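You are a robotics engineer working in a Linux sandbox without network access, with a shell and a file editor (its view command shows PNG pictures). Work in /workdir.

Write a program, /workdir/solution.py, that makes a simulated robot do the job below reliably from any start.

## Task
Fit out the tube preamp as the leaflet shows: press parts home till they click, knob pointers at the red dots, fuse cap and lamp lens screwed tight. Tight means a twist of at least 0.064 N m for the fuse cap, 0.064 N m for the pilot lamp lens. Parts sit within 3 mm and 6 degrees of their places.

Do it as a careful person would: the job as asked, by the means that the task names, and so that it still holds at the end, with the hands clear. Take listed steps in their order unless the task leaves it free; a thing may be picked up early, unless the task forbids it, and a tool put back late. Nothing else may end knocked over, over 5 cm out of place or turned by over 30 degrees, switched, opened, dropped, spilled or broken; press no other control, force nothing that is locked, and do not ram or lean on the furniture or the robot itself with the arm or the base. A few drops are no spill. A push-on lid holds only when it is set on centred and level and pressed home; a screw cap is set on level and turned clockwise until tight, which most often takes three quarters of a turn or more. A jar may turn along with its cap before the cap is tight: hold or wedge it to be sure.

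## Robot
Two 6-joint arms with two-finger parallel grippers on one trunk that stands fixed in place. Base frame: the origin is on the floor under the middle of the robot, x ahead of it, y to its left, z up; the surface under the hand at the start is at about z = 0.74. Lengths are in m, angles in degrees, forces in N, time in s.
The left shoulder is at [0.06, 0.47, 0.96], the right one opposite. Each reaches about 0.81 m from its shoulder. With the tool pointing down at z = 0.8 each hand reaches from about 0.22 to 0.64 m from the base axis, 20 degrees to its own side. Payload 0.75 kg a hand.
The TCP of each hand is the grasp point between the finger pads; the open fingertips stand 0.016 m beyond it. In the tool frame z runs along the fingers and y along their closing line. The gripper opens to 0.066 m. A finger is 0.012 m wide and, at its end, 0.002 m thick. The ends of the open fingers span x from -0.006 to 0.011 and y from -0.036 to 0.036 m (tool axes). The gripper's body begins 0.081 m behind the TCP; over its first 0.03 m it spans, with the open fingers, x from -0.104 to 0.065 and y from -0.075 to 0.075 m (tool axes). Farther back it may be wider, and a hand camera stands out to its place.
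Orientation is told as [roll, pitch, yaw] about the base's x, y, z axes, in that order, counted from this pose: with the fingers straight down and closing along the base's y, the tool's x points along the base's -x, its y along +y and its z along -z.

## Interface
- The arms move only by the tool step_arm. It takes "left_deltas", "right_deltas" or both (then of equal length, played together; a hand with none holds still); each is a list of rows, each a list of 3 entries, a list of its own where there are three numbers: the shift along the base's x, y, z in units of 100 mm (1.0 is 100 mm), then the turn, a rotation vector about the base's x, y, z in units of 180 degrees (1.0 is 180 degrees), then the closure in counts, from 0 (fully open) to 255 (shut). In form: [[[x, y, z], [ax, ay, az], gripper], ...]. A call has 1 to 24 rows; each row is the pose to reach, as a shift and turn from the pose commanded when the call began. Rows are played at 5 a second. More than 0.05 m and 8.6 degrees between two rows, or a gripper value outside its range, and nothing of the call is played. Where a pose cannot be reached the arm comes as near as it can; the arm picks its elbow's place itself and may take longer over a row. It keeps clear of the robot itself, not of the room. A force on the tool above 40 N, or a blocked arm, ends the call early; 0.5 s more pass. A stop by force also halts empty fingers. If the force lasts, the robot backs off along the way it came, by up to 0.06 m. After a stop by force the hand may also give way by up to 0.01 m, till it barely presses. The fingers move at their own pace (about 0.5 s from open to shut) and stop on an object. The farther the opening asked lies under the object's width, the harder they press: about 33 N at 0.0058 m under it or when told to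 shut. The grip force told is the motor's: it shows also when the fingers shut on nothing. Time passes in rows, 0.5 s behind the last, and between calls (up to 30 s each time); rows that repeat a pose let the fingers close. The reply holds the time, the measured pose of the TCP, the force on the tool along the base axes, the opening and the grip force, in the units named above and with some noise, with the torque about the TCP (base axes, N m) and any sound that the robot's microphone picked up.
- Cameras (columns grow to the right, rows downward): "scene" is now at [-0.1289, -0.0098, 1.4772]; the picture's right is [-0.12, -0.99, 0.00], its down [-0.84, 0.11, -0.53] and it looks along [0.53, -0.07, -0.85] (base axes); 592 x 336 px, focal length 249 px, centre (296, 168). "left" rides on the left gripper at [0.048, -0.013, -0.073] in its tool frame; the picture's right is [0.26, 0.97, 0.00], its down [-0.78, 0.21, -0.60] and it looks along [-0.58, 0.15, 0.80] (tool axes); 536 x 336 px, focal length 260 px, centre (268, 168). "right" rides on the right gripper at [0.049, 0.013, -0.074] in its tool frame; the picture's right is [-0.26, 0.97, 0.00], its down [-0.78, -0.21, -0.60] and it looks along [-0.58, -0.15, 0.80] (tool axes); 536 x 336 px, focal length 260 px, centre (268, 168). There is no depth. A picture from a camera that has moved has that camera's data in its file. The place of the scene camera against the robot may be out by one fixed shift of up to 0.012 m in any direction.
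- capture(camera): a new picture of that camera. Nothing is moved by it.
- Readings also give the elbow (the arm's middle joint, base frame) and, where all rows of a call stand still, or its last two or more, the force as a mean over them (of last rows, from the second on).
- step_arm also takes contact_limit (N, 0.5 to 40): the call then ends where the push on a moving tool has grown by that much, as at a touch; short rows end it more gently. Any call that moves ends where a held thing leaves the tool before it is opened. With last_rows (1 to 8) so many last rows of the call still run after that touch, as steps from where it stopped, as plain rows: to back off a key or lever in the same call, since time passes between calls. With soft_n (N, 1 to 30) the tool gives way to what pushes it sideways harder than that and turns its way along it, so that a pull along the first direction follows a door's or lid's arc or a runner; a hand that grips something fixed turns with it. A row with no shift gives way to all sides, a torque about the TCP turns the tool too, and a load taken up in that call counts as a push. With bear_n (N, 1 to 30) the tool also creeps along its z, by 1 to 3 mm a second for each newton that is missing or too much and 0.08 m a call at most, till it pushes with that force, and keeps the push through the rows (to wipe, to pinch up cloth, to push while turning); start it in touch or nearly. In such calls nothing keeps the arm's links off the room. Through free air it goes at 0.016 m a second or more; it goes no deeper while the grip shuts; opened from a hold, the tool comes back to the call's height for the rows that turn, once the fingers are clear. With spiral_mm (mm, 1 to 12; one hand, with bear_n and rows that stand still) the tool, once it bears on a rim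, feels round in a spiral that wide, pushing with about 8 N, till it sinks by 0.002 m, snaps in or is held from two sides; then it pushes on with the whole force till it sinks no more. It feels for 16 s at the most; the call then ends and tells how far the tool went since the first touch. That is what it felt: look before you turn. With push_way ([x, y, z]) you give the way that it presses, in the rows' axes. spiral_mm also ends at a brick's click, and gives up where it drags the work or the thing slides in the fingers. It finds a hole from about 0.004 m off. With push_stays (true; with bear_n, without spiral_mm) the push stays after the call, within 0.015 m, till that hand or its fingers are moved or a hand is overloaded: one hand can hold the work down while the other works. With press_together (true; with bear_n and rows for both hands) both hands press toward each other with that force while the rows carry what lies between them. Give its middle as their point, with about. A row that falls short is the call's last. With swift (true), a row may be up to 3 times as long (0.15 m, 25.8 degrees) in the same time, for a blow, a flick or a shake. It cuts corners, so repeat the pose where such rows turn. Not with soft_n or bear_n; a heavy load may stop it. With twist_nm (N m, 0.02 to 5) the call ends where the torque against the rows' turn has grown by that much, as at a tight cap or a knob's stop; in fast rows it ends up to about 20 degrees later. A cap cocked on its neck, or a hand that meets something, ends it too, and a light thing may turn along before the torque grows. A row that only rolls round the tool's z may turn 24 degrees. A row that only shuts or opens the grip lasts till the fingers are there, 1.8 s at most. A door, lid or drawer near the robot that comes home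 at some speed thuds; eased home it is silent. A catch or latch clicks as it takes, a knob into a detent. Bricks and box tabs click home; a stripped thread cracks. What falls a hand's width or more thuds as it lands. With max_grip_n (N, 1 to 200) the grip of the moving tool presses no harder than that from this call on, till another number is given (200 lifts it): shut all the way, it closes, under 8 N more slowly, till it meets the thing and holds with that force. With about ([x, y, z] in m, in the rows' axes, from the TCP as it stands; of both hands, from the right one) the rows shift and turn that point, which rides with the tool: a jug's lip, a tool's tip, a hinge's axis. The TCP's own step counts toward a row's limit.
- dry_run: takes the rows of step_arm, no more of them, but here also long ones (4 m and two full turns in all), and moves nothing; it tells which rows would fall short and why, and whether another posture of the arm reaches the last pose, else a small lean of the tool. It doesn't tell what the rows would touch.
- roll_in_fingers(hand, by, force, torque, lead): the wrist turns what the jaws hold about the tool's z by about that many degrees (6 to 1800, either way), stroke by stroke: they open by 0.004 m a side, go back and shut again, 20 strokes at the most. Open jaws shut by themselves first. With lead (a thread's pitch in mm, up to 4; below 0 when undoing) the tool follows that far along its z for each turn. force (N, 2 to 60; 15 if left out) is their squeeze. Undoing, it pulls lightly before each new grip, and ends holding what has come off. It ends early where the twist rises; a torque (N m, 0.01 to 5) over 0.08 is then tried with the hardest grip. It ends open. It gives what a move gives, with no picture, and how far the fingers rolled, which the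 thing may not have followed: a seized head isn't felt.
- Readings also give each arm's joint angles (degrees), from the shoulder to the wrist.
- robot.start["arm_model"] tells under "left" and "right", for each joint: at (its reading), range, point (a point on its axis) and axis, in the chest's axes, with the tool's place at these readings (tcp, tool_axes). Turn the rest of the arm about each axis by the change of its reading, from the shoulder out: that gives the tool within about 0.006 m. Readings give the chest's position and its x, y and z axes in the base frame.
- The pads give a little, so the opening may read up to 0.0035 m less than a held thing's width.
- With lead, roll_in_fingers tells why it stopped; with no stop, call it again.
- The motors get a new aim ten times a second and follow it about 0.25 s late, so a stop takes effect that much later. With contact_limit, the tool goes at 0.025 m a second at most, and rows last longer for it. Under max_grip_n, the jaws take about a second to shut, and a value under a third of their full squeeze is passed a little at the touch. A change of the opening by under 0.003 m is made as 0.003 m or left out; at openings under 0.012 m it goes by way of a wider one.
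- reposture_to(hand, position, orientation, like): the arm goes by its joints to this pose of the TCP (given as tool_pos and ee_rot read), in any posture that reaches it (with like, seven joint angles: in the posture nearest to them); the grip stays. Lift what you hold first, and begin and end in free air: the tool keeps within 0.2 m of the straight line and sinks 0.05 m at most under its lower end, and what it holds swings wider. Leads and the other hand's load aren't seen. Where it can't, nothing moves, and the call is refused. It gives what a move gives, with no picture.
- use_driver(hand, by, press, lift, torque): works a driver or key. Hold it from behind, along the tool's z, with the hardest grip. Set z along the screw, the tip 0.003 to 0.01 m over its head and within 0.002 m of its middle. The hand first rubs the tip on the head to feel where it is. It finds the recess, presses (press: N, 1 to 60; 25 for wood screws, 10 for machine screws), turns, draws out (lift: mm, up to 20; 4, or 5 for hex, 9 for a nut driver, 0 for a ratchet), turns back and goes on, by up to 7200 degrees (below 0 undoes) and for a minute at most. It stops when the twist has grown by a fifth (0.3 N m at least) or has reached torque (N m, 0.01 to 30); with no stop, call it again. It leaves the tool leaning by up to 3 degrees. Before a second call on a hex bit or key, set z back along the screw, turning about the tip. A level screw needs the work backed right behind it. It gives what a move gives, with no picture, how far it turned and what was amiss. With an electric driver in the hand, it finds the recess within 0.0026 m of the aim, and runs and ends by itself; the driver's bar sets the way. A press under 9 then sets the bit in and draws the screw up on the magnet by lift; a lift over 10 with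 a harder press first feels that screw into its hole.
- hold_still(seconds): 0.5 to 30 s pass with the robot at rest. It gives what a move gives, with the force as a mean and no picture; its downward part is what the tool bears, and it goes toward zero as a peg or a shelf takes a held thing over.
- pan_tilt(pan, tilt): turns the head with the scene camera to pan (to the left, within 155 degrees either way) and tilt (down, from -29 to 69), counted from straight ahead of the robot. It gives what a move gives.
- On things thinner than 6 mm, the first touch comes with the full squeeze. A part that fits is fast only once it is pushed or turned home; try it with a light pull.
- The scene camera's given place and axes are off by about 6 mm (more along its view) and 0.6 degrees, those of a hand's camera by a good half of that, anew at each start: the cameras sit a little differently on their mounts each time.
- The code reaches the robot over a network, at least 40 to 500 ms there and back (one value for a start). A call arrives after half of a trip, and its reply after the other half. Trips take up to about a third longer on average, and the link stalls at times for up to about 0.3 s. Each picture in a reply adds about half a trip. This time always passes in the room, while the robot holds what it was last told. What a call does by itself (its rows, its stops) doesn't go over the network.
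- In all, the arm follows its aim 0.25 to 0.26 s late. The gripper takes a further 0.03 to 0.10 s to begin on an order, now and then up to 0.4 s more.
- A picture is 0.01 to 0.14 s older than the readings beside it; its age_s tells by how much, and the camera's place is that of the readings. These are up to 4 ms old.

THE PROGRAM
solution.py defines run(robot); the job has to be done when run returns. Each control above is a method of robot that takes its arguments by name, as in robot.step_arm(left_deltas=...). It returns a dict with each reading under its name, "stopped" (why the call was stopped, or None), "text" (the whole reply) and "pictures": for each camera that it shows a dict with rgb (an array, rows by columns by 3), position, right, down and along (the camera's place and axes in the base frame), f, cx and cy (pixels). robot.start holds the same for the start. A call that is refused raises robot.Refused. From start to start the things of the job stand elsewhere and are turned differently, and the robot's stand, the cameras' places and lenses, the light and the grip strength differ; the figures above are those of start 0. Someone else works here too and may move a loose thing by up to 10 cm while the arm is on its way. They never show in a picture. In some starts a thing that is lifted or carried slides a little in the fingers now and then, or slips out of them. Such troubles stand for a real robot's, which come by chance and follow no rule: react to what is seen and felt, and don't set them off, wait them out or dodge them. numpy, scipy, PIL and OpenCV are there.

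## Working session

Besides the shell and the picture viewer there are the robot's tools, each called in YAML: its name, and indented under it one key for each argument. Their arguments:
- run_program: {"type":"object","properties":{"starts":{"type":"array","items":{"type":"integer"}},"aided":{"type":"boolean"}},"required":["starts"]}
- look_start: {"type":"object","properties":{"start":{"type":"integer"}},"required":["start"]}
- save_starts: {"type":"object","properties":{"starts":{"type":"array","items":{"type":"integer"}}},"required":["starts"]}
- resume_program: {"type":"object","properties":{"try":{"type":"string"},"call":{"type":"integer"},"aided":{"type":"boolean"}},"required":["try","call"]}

Start 0 reads:
time_s: 0.0
left_tool_pos: [0.2886, 0.2052, 1.1046]
left_ee_rot: [0.7, 0.5, -0.1]
left_contact_force: [-0.5, 0.4, -1.2]
left_torque: [-0.02, -0.05, 0.02]
left_width: 0.066
left_grasp_force: 0.1
left_joint angles: [49.2, -0.7, 0.0, 82.3, 0.0, 99.2, 49.1]
left_elbow: [0.0969, 0.428, 1.2611]
right_tool_pos: [0.34, -0.0891, 0.9899]
right_ee_rot: [-0.7, 0.5, 0.2]
right_contact_force: [0.4, -1.8, 0.3]
right_torque: [-0.02, 0.01, 0.01]
right_width: 0.066
right_grasp_force: 0.0
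right_joint angles: [53.7, 24.0, 0.0, 69.9, 0.0, 87.0, 53.4]
right_elbow: [0.1641, -0.328, 1.21]
chest position: [-0.0, 0.0, 0.9601]
chest axes: [[1.0, 0.0, 0.0], [0.0, 1.0, 0.0], [0.0, 0.0, 1.0]]
head pan, tilt: [-7.1, 57.7]
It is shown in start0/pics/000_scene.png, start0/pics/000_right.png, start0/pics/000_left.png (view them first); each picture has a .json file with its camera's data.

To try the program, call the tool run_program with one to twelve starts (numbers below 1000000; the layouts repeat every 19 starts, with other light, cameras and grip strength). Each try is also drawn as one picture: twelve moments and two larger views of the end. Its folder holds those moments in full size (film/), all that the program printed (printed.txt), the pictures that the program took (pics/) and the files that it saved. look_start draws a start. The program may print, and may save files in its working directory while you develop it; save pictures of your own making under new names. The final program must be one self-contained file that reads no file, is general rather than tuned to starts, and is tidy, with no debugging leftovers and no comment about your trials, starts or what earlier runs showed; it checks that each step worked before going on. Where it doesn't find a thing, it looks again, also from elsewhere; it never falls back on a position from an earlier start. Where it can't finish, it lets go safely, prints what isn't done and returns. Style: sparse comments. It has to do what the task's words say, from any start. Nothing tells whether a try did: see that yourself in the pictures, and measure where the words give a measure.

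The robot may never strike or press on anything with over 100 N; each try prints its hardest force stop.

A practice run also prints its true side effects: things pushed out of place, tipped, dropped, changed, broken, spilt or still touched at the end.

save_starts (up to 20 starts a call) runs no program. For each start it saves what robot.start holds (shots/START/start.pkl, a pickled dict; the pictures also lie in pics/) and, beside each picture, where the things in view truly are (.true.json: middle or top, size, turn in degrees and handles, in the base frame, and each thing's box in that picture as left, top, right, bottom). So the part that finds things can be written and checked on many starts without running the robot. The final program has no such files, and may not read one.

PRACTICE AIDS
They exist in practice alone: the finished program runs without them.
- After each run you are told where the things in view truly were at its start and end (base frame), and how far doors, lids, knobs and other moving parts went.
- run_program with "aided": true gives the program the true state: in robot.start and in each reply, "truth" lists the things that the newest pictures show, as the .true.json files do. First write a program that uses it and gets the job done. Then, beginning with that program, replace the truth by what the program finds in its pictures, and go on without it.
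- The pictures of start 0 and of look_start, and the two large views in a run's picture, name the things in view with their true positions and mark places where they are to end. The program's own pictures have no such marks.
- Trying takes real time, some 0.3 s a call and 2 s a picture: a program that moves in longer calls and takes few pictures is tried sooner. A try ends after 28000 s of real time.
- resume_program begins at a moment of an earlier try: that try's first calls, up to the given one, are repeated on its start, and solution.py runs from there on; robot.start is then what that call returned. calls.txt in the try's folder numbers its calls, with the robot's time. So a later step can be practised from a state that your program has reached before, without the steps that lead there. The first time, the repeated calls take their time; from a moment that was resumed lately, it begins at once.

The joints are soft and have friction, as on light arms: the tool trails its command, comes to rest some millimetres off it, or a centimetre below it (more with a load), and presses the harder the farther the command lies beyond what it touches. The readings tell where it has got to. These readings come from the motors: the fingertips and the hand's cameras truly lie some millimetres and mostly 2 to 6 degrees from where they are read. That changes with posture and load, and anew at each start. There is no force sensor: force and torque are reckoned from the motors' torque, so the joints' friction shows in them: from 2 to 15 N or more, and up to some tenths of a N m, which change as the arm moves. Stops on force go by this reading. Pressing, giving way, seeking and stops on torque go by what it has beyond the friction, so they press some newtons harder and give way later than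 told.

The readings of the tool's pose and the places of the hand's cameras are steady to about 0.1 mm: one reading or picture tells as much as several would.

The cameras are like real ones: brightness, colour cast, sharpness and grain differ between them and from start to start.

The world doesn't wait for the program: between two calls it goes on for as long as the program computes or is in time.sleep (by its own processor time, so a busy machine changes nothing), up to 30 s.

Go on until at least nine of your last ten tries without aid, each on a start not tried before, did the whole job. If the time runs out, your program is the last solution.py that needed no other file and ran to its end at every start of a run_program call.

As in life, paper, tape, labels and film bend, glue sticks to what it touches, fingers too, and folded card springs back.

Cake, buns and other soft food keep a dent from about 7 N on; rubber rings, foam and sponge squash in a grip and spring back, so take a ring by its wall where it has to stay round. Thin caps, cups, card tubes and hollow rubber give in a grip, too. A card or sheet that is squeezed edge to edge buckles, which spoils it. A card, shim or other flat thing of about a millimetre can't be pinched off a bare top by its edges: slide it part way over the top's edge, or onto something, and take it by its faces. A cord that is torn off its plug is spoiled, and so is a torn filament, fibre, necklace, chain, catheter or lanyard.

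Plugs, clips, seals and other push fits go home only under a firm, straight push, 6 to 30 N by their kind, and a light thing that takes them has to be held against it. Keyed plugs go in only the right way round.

```bash
cd /workdir; ls -laR . | head -50; cat start0/pics/*.json; nproc; free -g; python3 -c "import cv2, scipy, numpy; print(cv2.__version__, scipy.__version__, numpy.__version__)"; pip list 2>/dev/null
```

```text
.:
total 16
drwxr-xr-x  4 agent agent 4096 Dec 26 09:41 .
drwxr-xr-x 22 root  root  4096 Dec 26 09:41 ..
drwxr-xr-x  2 agent agent 4096 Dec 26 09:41 pics
drwxr-xr-x  3 agent agent 4096 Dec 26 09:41 start0

./pics:
total 8
drwxr-xr-x 2 agent agent 4096 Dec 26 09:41 .
drwxr-xr-x 4 agent agent 4096 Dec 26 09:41 ..

./start0:
total 12
drwxr-xr-x 3 agent agent 4096 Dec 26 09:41 .
drwxr-xr-x 4 agent agent 4096 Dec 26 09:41 ..
drwxr-xr-x 2 agent agent 4096 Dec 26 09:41 pics

./start0/pics:
total 864
drwxr-xr-x 2 agent agent   4096 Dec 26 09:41 .
drwxr-xr-x 3 agent agent   4096 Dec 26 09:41 ..
-rw-r--r-- 1 agent agent    196 Jan  1  1970 000_left.json
-rw-r--r-- 1 agent agent 253275 Jan  1  1970 000_left.png
-rw-r--r-- 1 agent agent    201 Jan  1  1970 000_right.json
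-rw-r--r-- 1 agent agent 270953 Jan  1  1970 000_right.png
-rw-r--r-- 1 agent agent    201 Jan  1  1970 000_scene.json
-rw-r--r-- 1 agent agent 335688 Jan  1  1970 000_scene.png
{"position": [0.2421, 0.1913, 1.1774], "right": [-0.2535, 0.9672, 0.0145], "down": [0.7816, 0.196, 0.5922], "along": [0.5699, 0.1614, -0.8056], "f": 260.1, "cx": 268.0, "cy": 168.0, "age_s": 0.08}{"position": [0.2928, -0.0762, 1.0645], "right": [0.2526, 0.9675, -0.0128], "down": [0.7811, -0.1961, 0.5929], "along": [0.5711, -0.1598, -0.8052], "f": 260.1, "cx": 268.0, "cy": 168.0, "age_s": 0.084}{"position": [-0.1289, -0.0098, 1.4772], "right": [-0.1244, -0.9922, 0.0], "down": [-0.8385, 0.1051, -0.5346], "along": [0.5305, -0.0665, -0.8451], "f": 249.4, "cx": 296.0, "cy": 168.0, "age_s": 0.091}2
               total        used        free      shared  buff/cache   available
Mem:               3           0           3           0           0           3
Swap:              0           0           0
4.12.0 1.16.1 2.3.5
```

View /workdir/start0/pics/000_scene.png

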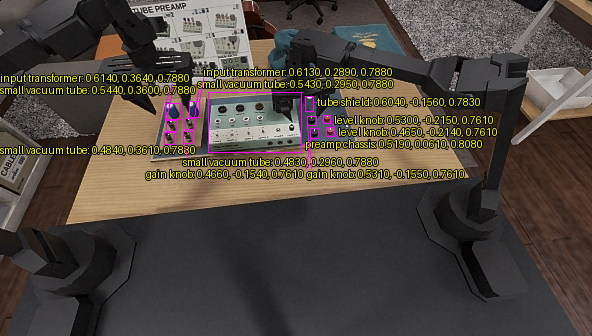

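View /workdir/start0/pics/000_right.png

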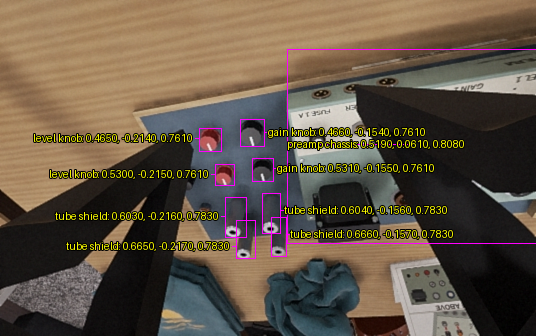

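View /workdir/start0/pics/000_left.png

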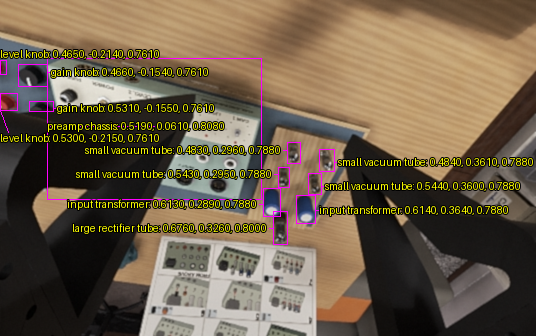

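save_starts:
  starts: [0,1,2,3,4,5,6,7,8,9,10,11,12,13,14,15,16,17,18]

```text
shots/0: start.pkl, pics/000_scene.true.json, pics/000_right.true.json, pics/000_left.true.json
shots/1: start.pkl, pics/000_scene.true.json, pics/000_right.true.json, pics/000_left.true.json
shots/2: start.pkl, pics/000_scene.true.json, pics/000_right.true.json, pics/000_left.true.json
shots/3: start.pkl, pics/000_scene.true.json, pics/000_right.true.json, pics/000_left.true.json
shots/4: start.pkl, pics/000_scene.true.json, pics/000_right.true.json, pics/000_left.true.json
shots/5: start.pkl, pics/000_scene.true.json, pics/000_right.true.json, pics/000_left.true.json
shots/6: start.pkl, pics/000_scene.true.json, pics/000_right.true.json, pics/000_left.true.json
shots/7: start.pkl, pics/000_scene.true.json, pics/000_right.true.json, pics/000_left.true.json
shots/8: start.pkl, pics/000_scene.true.json, pics/000_right.true.json, pics/000_left.true.json
shots/9: start.pkl, pics/000_scene.true.json, pics/000_right.true.json, pics/000_left.true.json
shots/10: start.pkl, pics/000_scene.true.json, pics/000_right.true.json, pics/000_left.true.json
shots/11: start.pkl, pics/000_scene.true.json, pics/000_right.true.json, pics/000_left.true.json
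shots/12: start.pkl, pics/000_scene.true.json, pics/000_right.true.json, pics/000_left.true.json
shots/13: start.pkl, pics/000_scene.true.json, pics/000_right.true.json, pics/000_left.true.json
shots/14: start.pkl, pics/000_scene.true.json, pics/000_right.true.json, pics/000_left.true.json
shots/15: start.pkl, pics/000_scene.true.json, pics/000_right.true.json, pics/000_left.true.json
shots/16: start.pkl, pics/000_scene.true.json, pics/000_right.true.json, pics/000_left.true.json
shots/17: start.pkl, pics/000_scene.true.json, pics/000_right.true.json, pics/000_left.true.json
shots/18: start.pkl, pics/000_scene.true.json, pics/000_right.true.json, pics/000_left.true.json
```

```bash
cd /workdir; ls shots/0 shots/0/pics; for f in shots/0/pics/*.true.json; do echo $f; cat $f; echo; done; python3 -c "
import pickle
s=pickle.load(open('shots/0/start.pkl','rb'))
for k,v in s.items():
    if k=='pictures':
        for c,p in v.items(): print(c,{a:(b.shape if a=='rgb' else b) for a,b in p.items()})
    else: print(k,':',v)
"
```

```text
shots/0:
pics
start.pkl

shots/0/pics:
000_left.json
000_left.png
000_left.true.json
000_right.json
000_right.png
000_right.true.json
000_scene.json
000_scene.png
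000_scene.true.json
shots/0/pics/000_left.true.json
{"time_s": 0.0, "things": [{"name": "preamp chassis", "centre": [0.519, 0.061, 0.808], "size": [0.32, 0.19, 0.112], "yaw": -91.0, "tilt": 0, "foot_top_z": [0.752, 0.864], "box": [47, 58, 261, 199]}, {"name": "small vacuum tube", "centre": [0.484, 0.361, 0.788], "size": [0.021, 0.021, 0.058], "yaw": -91.0, "tilt": 0, "foot_top_z": [0.759, 0.817], "box": [319, 149, 334, 171]}, {"name": "tube shield", "centre": [0.666, -0.157, 0.783], "size": [0.026, 0.025, 0.063], "yaw": -91.0, "tilt": 0, "foot_top_z": [0.752, 0.815]}, {"name": "small vacuum tube", "centre": [0.483, 0.296, 0.788], "size": [0.021, 0.021, 0.058], "yaw": -91.0, "tilt": 0, "foot_top_z": [0.759, 0.817], "box": [287, 142, 300, 163]}, {"name": "tube shield", "centre": [0.665, -0.217, 0.783], "size": [0.026, 0.025, 0.063], "yaw": -91.0, "tilt": 0, "foot_top_z": [0.752, 0.815]}, {"name": "small vacuum tube", "centre": [0.544, 0.36, 0.788], "size": [0.021, 0.021, 0.058], "yaw": -91.0, "tilt": 0, "foot_top_z": [0.759, 0.817], "box": [308, 173, 321, 194]}, {"name": "tube shield", "centre": [0.604, -0.156, 0.783], "size": [0.026, 0.025, 0.063], "yaw": -91.0, "tilt": 0, "foot_top_z": [0.752, 0.815]}, {"name": "small vacuum tube", "centre": [0.543, 0.295, 0.788], "size": [0.021, 0.021, 0.058], "yaw": -91.0, "tilt": 0, "foot_top_z": [0.759, 0.817], "box": [278, 167, 289, 187]}, {"name": "tube shield", "centre": [0.603, -0.216, 0.783], "size": [0.026, 0.025, 0.063], "yaw": -91.0, "tilt": 0, "foot_top_z": [0.752, 0.815]}, {"name": "input transformer", "centre": [0.614, 0.364, 0.788], "size": [0.036, 0.036, 0.059], "yaw": -91.0, "tilt": 0, "foot_top_z": [0.759, 0.818], "box": [296, 195, 315, 223]}, {"name": "input transformer", "centre": [0.613, 0.289, 0.788], "size": [0.036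, 0.036, 0.059], "yaw": -91.0, "tilt": 0, "foot_top_z": [0.759, 0.818], "box": [263, 188, 280, 216]}, {"name": "large rectifier tube", "centre": [0.676, 0.326, 0.8], "size": [0.032, 0.032, 0.082], "yaw": -91.0, "tilt": 0, "foot_top_z": [0.759, 0.84], "box": [273, 211, 287, 244]}, {"name": "gain knob", "centre": [0.531, -0.155, 0.761], "size": [0.032, 0.032, 0.019], "yaw": -91.0, "tilt": 0, "foot_top_z": [0.752, 0.771], "box": [29, 101, 53, 111]}, {"name": "level knob", "centre": [0.53, -0.215, 0.761], "size": [0.028, 0.028, 0.019], "yaw": -91.0, "tilt": 0, "foot_top_z": [0.752, 0.771], "box": [0, 93, 17, 110]}, {"name": "gain knob", "centre": [0.466, -0.154, 0.761], "size": [0.032, 0.032, 0.019], "yaw": -91.0, "tilt": 0, "foot_top_z": [0.752, 0.771], "box": [18, 64, 47, 86]}, {"name": "level knob", "centre": [0.465, -0.214, 0.761], "size": [0.028, 0.028, 0.019], "yaw": -91.0, "tilt": 0, "foot_top_z": [0.752, 0.771], "box": [0, 60, 6, 74]}]}
shots/0/pics/000_right.true.json
{"time_s": 0.0, "things": [{"name": "preamp chassis", "centre": [0.519, 0.061, 0.808], "size": [0.32, 0.19, 0.112], "yaw": -91.0, "tilt": 0, "foot_top_z": [0.752, 0.864], "box": [287, 49, 536, 243]}, {"name": "small vacuum tube", "centre": [0.484, 0.361, 0.788], "size": [0.021, 0.021, 0.058], "yaw": -91.0, "tilt": 0, "foot_top_z": [0.759, 0.817]}, {"name": "tube shield", "centre": [0.666, -0.157, 0.783], "size": [0.026, 0.025, 0.063], "yaw": -91.0, "tilt": 0, "foot_top_z": [0.752, 0.815], "box": [271, 217, 286, 256]}, {"name": "small vacuum tube", "centre": [0.483, 0.296, 0.788], "size": [0.021, 0.021, 0.058], "yaw": -91.0, "tilt": 0, "foot_top_z": [0.759, 0.817]}, {"name": "tube shield", "centre": [0.665, -0.217, 0.783], "size": [0.026, 0.025, 0.063], "yaw": -91.0, "tilt": 0, "foot_top_z": [0.752, 0.815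], "box": [236, 220, 255, 258]}, {"name": "small vacuum tube", "centre": [0.544, 0.36, 0.788], "size": [0.021, 0.021, 0.058], "yaw": -91.0, "tilt": 0, "foot_top_z": [0.759, 0.817]}, {"name": "tube shield", "centre": [0.604, -0.156, 0.783], "size": [0.026, 0.025, 0.063], "yaw": -91.0, "tilt": 0, "foot_top_z": [0.752, 0.815], "box": [262, 193, 280, 233]}, {"name": "small vacuum tube", "centre": [0.543, 0.295, 0.788], "size": [0.021, 0.021, 0.058], "yaw": -91.0, "tilt": 0, "foot_top_z": [0.759, 0.817]}, {"name": "tube shield", "centre": [0.603, -0.216, 0.783], "size": [0.026, 0.025, 0.063], "yaw": -91.0, "tilt": 0, "foot_top_z": [0.752, 0.815], "box": [225, 197, 246, 237]}, {"name": "input transformer", "centre": [0.614, 0.364, 0.788], "size": [0.036, 0.036, 0.059], "yaw": -91.0, "tilt": 0, "foot_top_z": [0.759, 0.818]}, {"name": "input transformer", "centre": [0.613, 0.289, 0.788], "size": [0.036, 0.036, 0.059], "yaw": -91.0, "tilt": 0, "foot_top_z": [0.759, 0.818]}, {"name": "large rectifier tube", "centre": [0.676, 0.326, 0.8], "size": [0.032, 0.032, 0.082], "yaw": -91.0, "tilt": 0, "foot_top_z": [0.759, 0.84]}, {"name": "gain knob", "centre": [0.531, -0.155, 0.761], "size": [0.032, 0.032, 0.019], "yaw": -91.0, "tilt": 0, "foot_top_z": [0.752, 0.771], "box": [252, 158, 273, 181]}, {"name": "level knob", "centre": [0.53, -0.215, 0.761], "size": [0.028, 0.028, 0.019], "yaw": -91.0, "tilt": 0, "foot_top_z": [0.752, 0.771], "box": [215, 164, 234, 185]}, {"name": "gain knob", "centre": [0.466, -0.154, 0.761], "size": [0.032, 0.032, 0.019], "yaw": -91.0, "tilt": 0, "foot_top_z": [0.752, 0.771], "box": [240, 119, 264, 146]}, {"name": "level knob", "centre": [0.465, -0.214, 0.761], "size": [0.028, 0.028, 0.019], "yaw": -91.0, "tilt": 0, "foot_top_z": [0.752, 0.771], "box": [199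, 128, 221, 151]}]}
shots/0/pics/000_scene.true.json
{"time_s": 0.0, "things": [{"name": "preamp chassis", "centre": [0.519, 0.061, 0.808], "size": [0.32, 0.19, 0.112], "yaw": -91.0, "tilt": 0, "foot_top_z": [0.752, 0.864], "box": [208, 92, 301, 152]}, {"name": "small vacuum tube", "centre": [0.484, 0.361, 0.788], "size": [0.021, 0.021, 0.058], "yaw": -91.0, "tilt": 0, "foot_top_z": [0.759, 0.817], "box": [164, 132, 174, 144]}, {"name": "tube shield", "centre": [0.666, -0.157, 0.783], "size": [0.026, 0.025, 0.063], "yaw": -91.0, "tilt": 0, "foot_top_z": [0.752, 0.815]}, {"name": "small vacuum tube", "centre": [0.483, 0.296, 0.788], "size": [0.021, 0.021, 0.058], "yaw": -91.0, "tilt": 0, "foot_top_z": [0.759, 0.817], "box": [183, 131, 192, 143]}, {"name": "tube shield", "centre": [0.665, -0.217, 0.783], "size": [0.026, 0.025, 0.063], "yaw": -91.0, "tilt": 0, "foot_top_z": [0.752, 0.815]}, {"name": "small vacuum tube", "centre": [0.544, 0.36, 0.788], "size": [0.021, 0.021, 0.058], "yaw": -91.0, "tilt": 0, "foot_top_z": [0.759, 0.817], "box": [166, 120, 176, 131]}, {"name": "tube shield", "centre": [0.604, -0.156, 0.783], "size": [0.026, 0.025, 0.063], "yaw": -91.0, "tilt": 0, "foot_top_z": [0.752, 0.815], "box": [305, 96, 313, 111]}, {"name": "small vacuum tube", "centre": [0.543, 0.295, 0.788], "size": [0.021, 0.021, 0.058], "yaw": -91.0, "tilt": 0, "foot_top_z": [0.759, 0.817], "box": [185, 118, 194, 129]}, {"name": "tube shield", "centre": [0.603, -0.216, 0.783], "size": [0.026, 0.025, 0.063], "yaw": -91.0, "tilt": 0, "foot_top_z": [0.752, 0.815]}, {"name": "input transformer", "centre": [0.614, 0.364, 0.788], "size": [0.036, 0.036, 0.059], "yaw": -91.0, "tilt": 0, "foot_top_z": [0.759, 0.818], "box": [165, 103, 180, 119]}, {"name": "input transformer", "centre": [0.613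, 0.289, 0.788], "size": [0.036, 0.036, 0.059], "yaw": -91.0, "tilt": 0, "foot_top_z": [0.759, 0.818], "box": [189, 101, 199, 117]}, {"name": "large rectifier tube", "centre": [0.676, 0.326, 0.8], "size": [0.032, 0.032, 0.082], "yaw": -91.0, "tilt": 0, "foot_top_z": [0.759, 0.84]}, {"name": "gain knob", "centre": [0.531, -0.155, 0.761], "size": [0.032, 0.032, 0.019], "yaw": -91.0, "tilt": 0, "foot_top_z": [0.752, 0.771], "box": [307, 116, 316, 125]}, {"name": "level knob", "centre": [0.53, -0.215, 0.761], "size": [0.028, 0.028, 0.019], "yaw": -91.0, "tilt": 0, "foot_top_z": [0.752, 0.771], "box": [323, 115, 330, 123]}, {"name": "gain knob", "centre": [0.466, -0.154, 0.761], "size": [0.032, 0.032, 0.019], "yaw": -91.0, "tilt": 0, "foot_top_z": [0.752, 0.771], "box": [310, 128, 318, 138]}, {"name": "level knob", "centre": [0.465, -0.214, 0.761], "size": [0.028, 0.028, 0.019], "yaw": -91.0, "tilt": 0, "foot_top_z": [0.752, 0.771], "box": [326, 127, 334, 136]}]}
stopped : None
text : time_s: 0.0
left_tool_pos: [0.2886, 0.2052, 1.1046]
left_ee_rot: [0.7, 0.5, -0.1]
left_contact_force: [-0.5, 0.4, -1.2]
left_torque: [-0.02, -0.05, 0.02]
left_width: 0.066
left_grasp_force: 0.1
left_joint angles: [49.2, -0.7, 0.0, 82.3, 0.0, 99.2, 49.1]
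left_elbow: [0.0969, 0.428, 1.2611]
right_tool_pos: [0.34, -0.0891, 0.9899]
right_ee_rot: [-0.7, 0.5, 0.2]
right_contact_force: [0.4, -1.8, 0.3]
right_torque: [-0.02, 0.01, 0.01]
right_width: 0.066
right_grasp_force: 0.0
right_joint angles: [53.7, 24.0, 0.0, 69.9, 0.0, 87.0, 53.4]
right_elbow: [0.1641, -0.328, 1.21]
chest position: [-0.0, 0.0, 0.9601]
chest axes: [[1.0, 0.0, 0.0], [0.0, 1.0, 0.0], [0.0, 0.0, 1.0]]
head pan, tilt: [-7.1, 57.7]
time_s : 0.0
left_tool_pos : [0.2886, 0.2052, 1.1046]
left_ee_rot : [0.7, 0.5, -0.1]
left_contact_force : [-0.5, 0.4, -1.2]
left_torque : [-0.02, -0.05, 0.02]
left_width : 0.066
left_grasp_force : 0.1
left_joint angles : [49.2, -0.7, 0.0, 82.3, 0.0, 99.2, 49.1]
left_elbow : [0.0969, 0.428, 1.2611]
right_tool_pos : [0.34, -0.0891, 0.9899]
right_ee_rot : [-0.7, 0.5, 0.2]
right_contact_force : [0.4, -1.8, 0.3]
right_torque : [-0.02, 0.01, 0.01]
right_width : 0.066
right_grasp_force : 0.0
right_joint angles : [53.7, 24.0, 0.0, 69.9, 0.0, 87.0, 53.4]
right_elbow : [0.1641, -0.328, 1.21]
chest position : [-0.0, 0.0, 0.9601]
chest axes : [[1.0, 0.0, 0.0], [0.0, 1.0, 0.0], [0.0, 0.0, 1.0]]
head pan, tilt : [-7.1, 57.7]
scene {'position': array([-0.1289, -0.0098,  1.4772]), 'right': array([-0.1244, -0.9922,  0.    ]), 'down': array([-0.8385,  0.1051, -0.5346]), 'along': array([ 0.5305, -0.0665, -0.8451]), 'f': 249.4, 'cx': 296.0, 'cy': 168.0, 'age_s': 0.091, 'rgb': (336, 592, 3)}
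right {'position': array([ 0.2928, -0.0762,  1.0645]), 'right': array([ 0.2526,  0.9675, -0.0128]), 'down': array([ 0.7811, -0.1961,  0.5929]), 'along': array([ 0.5711, -0.1598, -0.8052]), 'f': 260.1, 'cx': 268.0, 'cy': 168.0, 'age_s': 0.084, 'rgb': (336, 536, 3)}
left {'position': array([0.2421, 0.1913, 1.1774]), 'right': array([-0.2535,  0.9672,  0.0145]), 'down': array([0.7816, 0.196 , 0.5922]), 'along': array([ 0.5699,  0.1614, -0.8056]), 'f': 260.1, 'cx': 268.0, 'cy': 168.0, 'age_s': 0.08, 'rgb': (336, 536, 3)}
arm_model : {'left': {'at': [49.22, -0.66, 0.0, 82.33, -0.02, 99.24, 49.07], 'range': [[-175.0, 175.0], [-104.0, 70.0], [0.0, 0.0], [2.0, 178.0], [-175.0, 175.0], [-105.0, 126.0], [-175.0, 175.0]], 'point': [[0.06, 0.47, -0.048], [0.06, 0.47, 0.0], [0.06, 0.47, 0.0], [0.0966, 0.4275, 0.3007], [0.2259, 0.2777, 0.3296], [0.2905, 0.2028, 0.3441], [0.2895, 0.204, 0.2394]], 'axis': [[0.0, 0.0, -1.0], [0.7572, 0.6532, 0.0], [0.0, 0.0, 0.0], [0.7572, 0.6532, 0.0], [-0.6463, 0.7492, -0.1448], [0.7572, 0.6532, 0.0003], [0.0102, -0.0123, 0.9999]], 'slides': [False, False, False, False, False, False, False], 'tcp': [0.2886, 0.2052, 0.1444], 'tool_axes': [[-1.0, 0.0017, 0.0094], [0.0018, 0.9999, 0.0123], [-0.0094, 0.0123, -0.9999]]}, 'right': {'at': [53.66, 23.97, 0.0, 69.88, 0.03, 86.98, 53.37], 'range': [[-175.0, 175.0], [-104.0, 70.0], [0.0, 0.0], [2.0, 178.0], [-175.0, 175.0], [-105.0, 126.0], [-175.0, 175.0]], 'point': [[0.06, -0.47, -0.0481], [0.06, -0.47, 0.0], [0.06, -0.47, 0.0], [0.1645, -0.328, 0.2499], [0.2827, -0.1672, 0.2365], [0.3418, -0.0869, 0.2298], [0.3409, -0.0881, 0.125]], 'axis': [[0.0, 0.0, 1.0], [-0.8056, 0.5925, 0.0], [0.0, 0.0, 0.0], [-0.8056, 0.5925, 0.0], [0.5912, 0.8037, -0.0672], [-0.8055, 0.5925, 0.0004], [-0.009, -0.0114, -0.9999]], 'slides':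 [False, False, False, False, False, False, False], 'tcp': [0.3401, -0.0892, 0.0301], 'tool_axes': [[-1.0, -0.0042, 0.0082], [-0.0043, 0.9999, -0.0114], [-0.0082, -0.0114, -0.9999]]}}
```

```bash
cd /workdir; mkdir -p v; cat > mont.py <<'E'
import sys, cv2, numpy as np
def mont(files, out, cols=3, scale=1.0, labels=None):
    ims=[cv2.imread(f) if isinstance(f,str) else f for f in files]
    ims=[cv2.resize(i,None,fx=scale,fy=scale,interpolation=cv2.INTER_CUBIC) for i in ims]
    h=max(i.shape[0] for i in ims); w=max(i.shape[1] for i in ims)
    rows=(len(ims)+cols-1)//cols
    M=np.zeros((rows*h,cols*w,3),np.uint8)
    for k,i in enumerate(ims):
        M[k//cols*h:k//cols*h+i.shape[0],k%cols*w:k%cols*w+i.shape[1]]=i
        if labels: cv2.putText(M,str(labels[k]),(k%cols*w+3,k//cols*h+14),0,0.5,(0,255,255),1)
    cv2.imwrite(out,M)
if __name__=='__main__':
    mont(sys.argv[4:],sys.argv[1],int(sys.argv[2]),float(sys.argv[3]),[f.split('/')[-1] for f in sys.argv[4:]])
E
python3 -c "
from mont import *
mont([f'shots/{i}/pics/000_scene.png' for i in range(9)],'v/a.png',3,1,list(range(9)))
mont([f'shots/{i}/pics/000_scene.png' for i in range(9,19)],'v/b.png',3,1,list(range(9,19)))
import json
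for i in range(19):
    t=json.load(open(f'shots/{i}/pics/000_scene.true.json'))['things']
    c=[x for x in t if x['name']=='preamp chassis']
    from collections import Counter
    print(i,c[0]['centre'] if c else None,c[0]['size'],c[0]['yaw'],c[0]['foot_top_z'],dict(Counter(x['name'] for x in t)))
"
```

```text
0 [0.519, 0.061, 0.808] [0.32, 0.19, 0.112] -91.0 [0.752, 0.864] {'preamp chassis': 1, 'small vacuum tube': 4, 'tube shield': 4, 'input transformer': 2, 'large rectifier tube': 1, 'gain knob': 2, 'level knob': 2}
1 [0.525, 0.053, 0.808] [0.32, 0.19, 0.112] -90.0 [0.752, 0.864] {'preamp chassis': 1, 'small vacuum tube': 4, 'tube shield': 4, 'input transformer': 2, 'large rectifier tube': 1, 'gain knob': 2, 'level knob': 2}
2 [0.529, 0.05, 0.808] [0.32, 0.19, 0.112] -90.0 [0.752, 0.864] {'preamp chassis': 1, 'small vacuum tube': 4, 'tube shield': 4, 'input transformer': 2, 'large rectifier tube': 1, 'gain knob': 2, 'level knob': 2}
3 [0.539, 0.056, 0.808] [0.32, 0.19, 0.112] -88.0 [0.752, 0.864] {'preamp chassis': 1, 'small vacuum tube': 4, 'tube shield': 4, 'input transformer': 2, 'large rectifier tube': 1, 'gain knob': 2, 'level knob': 2}
4 [0.525, 0.057, 0.808] [0.32, 0.19, 0.112] -87.0 [0.752, 0.864] {'preamp chassis': 1, 'ceramic fuse': 1, 'small vacuum tube': 4, 'tube shield': 4, 'input transformer': 2, 'large rectifier tube': 1, 'gain knob': 2, 'level knob': 1}
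5 [0.529, 0.05, 0.808] [0.32, 0.19, 0.112] -90.0 [0.752, 0.864] {'preamp chassis': 1, 'small vacuum tube': 4, 'tube shield': 4, 'input transformer': 2, 'large rectifier tube': 1, 'gain knob': 2, 'level knob': 2}
6 [0.529, 0.05, 0.808] [0.32, 0.19, 0.112] -90.0 [0.752, 0.864] {'preamp chassis': 1, 'small vacuum tube': 4, 'tube shield': 4, 'input transformer': 2, 'large rectifier tube': 1, 'gain knob': 2, 'level knob': 2}
7 [0.529, 0.05, 0.808] [0.32, 0.19, 0.112] -90.0 [0.752, 0.864] {'preamp chassis': 1, 'small vacuum tube': 4, 'tube shield': 4, 'input transformer': 2, 'large rectifier tube': 1, 'gain knob': 2, 'level knob': 2}
8 [0.515, 0.029, 0.808] [0.32, 0.19, 0.112] -90.0 [0.752, 0.864] {'preamp chassis': 1, 'ceramic fuse': 1, 'small vacuum tube': 4, 'tube shield': 4, 'input transformer': 2, 'large rectifier tube': 1, 'gain knob': 2, 'level knob': 1}
9 [0.528, 0.061, 0.808] [0.32, 0.19, 0.112] -92.0 [0.752, 0.864] {'preamp chassis': 1, 'small vacuum tube': 4, 'tube shield': 4, 'input transformer': 2, 'large rectifier tube': 1, 'gain knob': 2, 'level knob': 2}
10 [0.533, 0.064, 0.808] [0.32, 0.19, 0.112] -92.0 [0.752, 0.864] {'preamp chassis': 1, 'small vacuum tube': 4, 'tube shield': 4, 'input transformer': 2, 'large rectifier tube': 1, 'gain knob': 2, 'level knob': 2}
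11 [0.529, 0.05, 0.808] [0.32, 0.19, 0.112] -90.0 [0.752, 0.864] {'preamp chassis': 1, 'small vacuum tube': 4, 'tube shield': 4, 'input transformer': 2, 'large rectifier tube': 1, 'gain knob': 2, 'level knob': 2}
12 [0.529, 0.06, 0.808] [0.32, 0.19, 0.112] -92.0 [0.752, 0.864] {'preamp chassis': 1, 'small vacuum tube': 4, 'tube shield': 4, 'input transformer': 2, 'large rectifier tube': 1, 'gain knob': 2, 'level knob': 2}
13 [0.529, 0.05, 0.808] [0.32, 0.19, 0.112] -90.0 [0.752, 0.864] {'preamp chassis': 1, 'small vacuum tube': 4, 'tube shield': 4, 'input transformer': 2, 'large rectifier tube': 1, 'gain knob': 2, 'level knob': 2}
14 [0.529, 0.05, 0.808] [0.32, 0.19, 0.112] -90.0 [0.752, 0.864] {'preamp chassis': 1, 'small vacuum tube': 4, 'tube shield': 4, 'input transformer': 2, 'large rectifier tube': 1, 'gain knob': 2, 'level knob': 2}
15 [0.523, 0.064, 0.808] [0.32, 0.19, 0.112] -91.0 [0.752, 0.864] {'preamp chassis': 1, 'small vacuum tube': 4, 'tube shield': 4, 'input transformer': 2, 'large rectifier tube': 1, 'gain knob': 2, 'level knob': 2}
16 [0.529, 0.05, 0.808] [0.32, 0.19, 0.112] -90.0 [0.752, 0.864] {'preamp chassis': 1, 'small vacuum tube': 4, 'tube shield': 4, 'input transformer': 2, 'large rectifier tube': 1, 'gain knob': 2, 'level knob': 2}
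17 [0.52, 0.058, 0.808] [0.32, 0.19, 0.112] -88.0 [0.752, 0.864] {'preamp chassis': 1, 'small vacuum tube': 4, 'tube shield': 4, 'input transformer': 2, 'large rectifier tube': 1, 'gain knob': 2, 'level knob': 2}
18 [0.539, 0.055, 0.808] [0.32, 0.19, 0.112] -89.0 [0.752, 0.864] {'preamp chassis': 1, 'small vacuum tube': 4, 'tube shield': 4, 'input transformer': 2, 'large rectifier tube': 1, 'gain knob': 2, 'level knob': 2}
```

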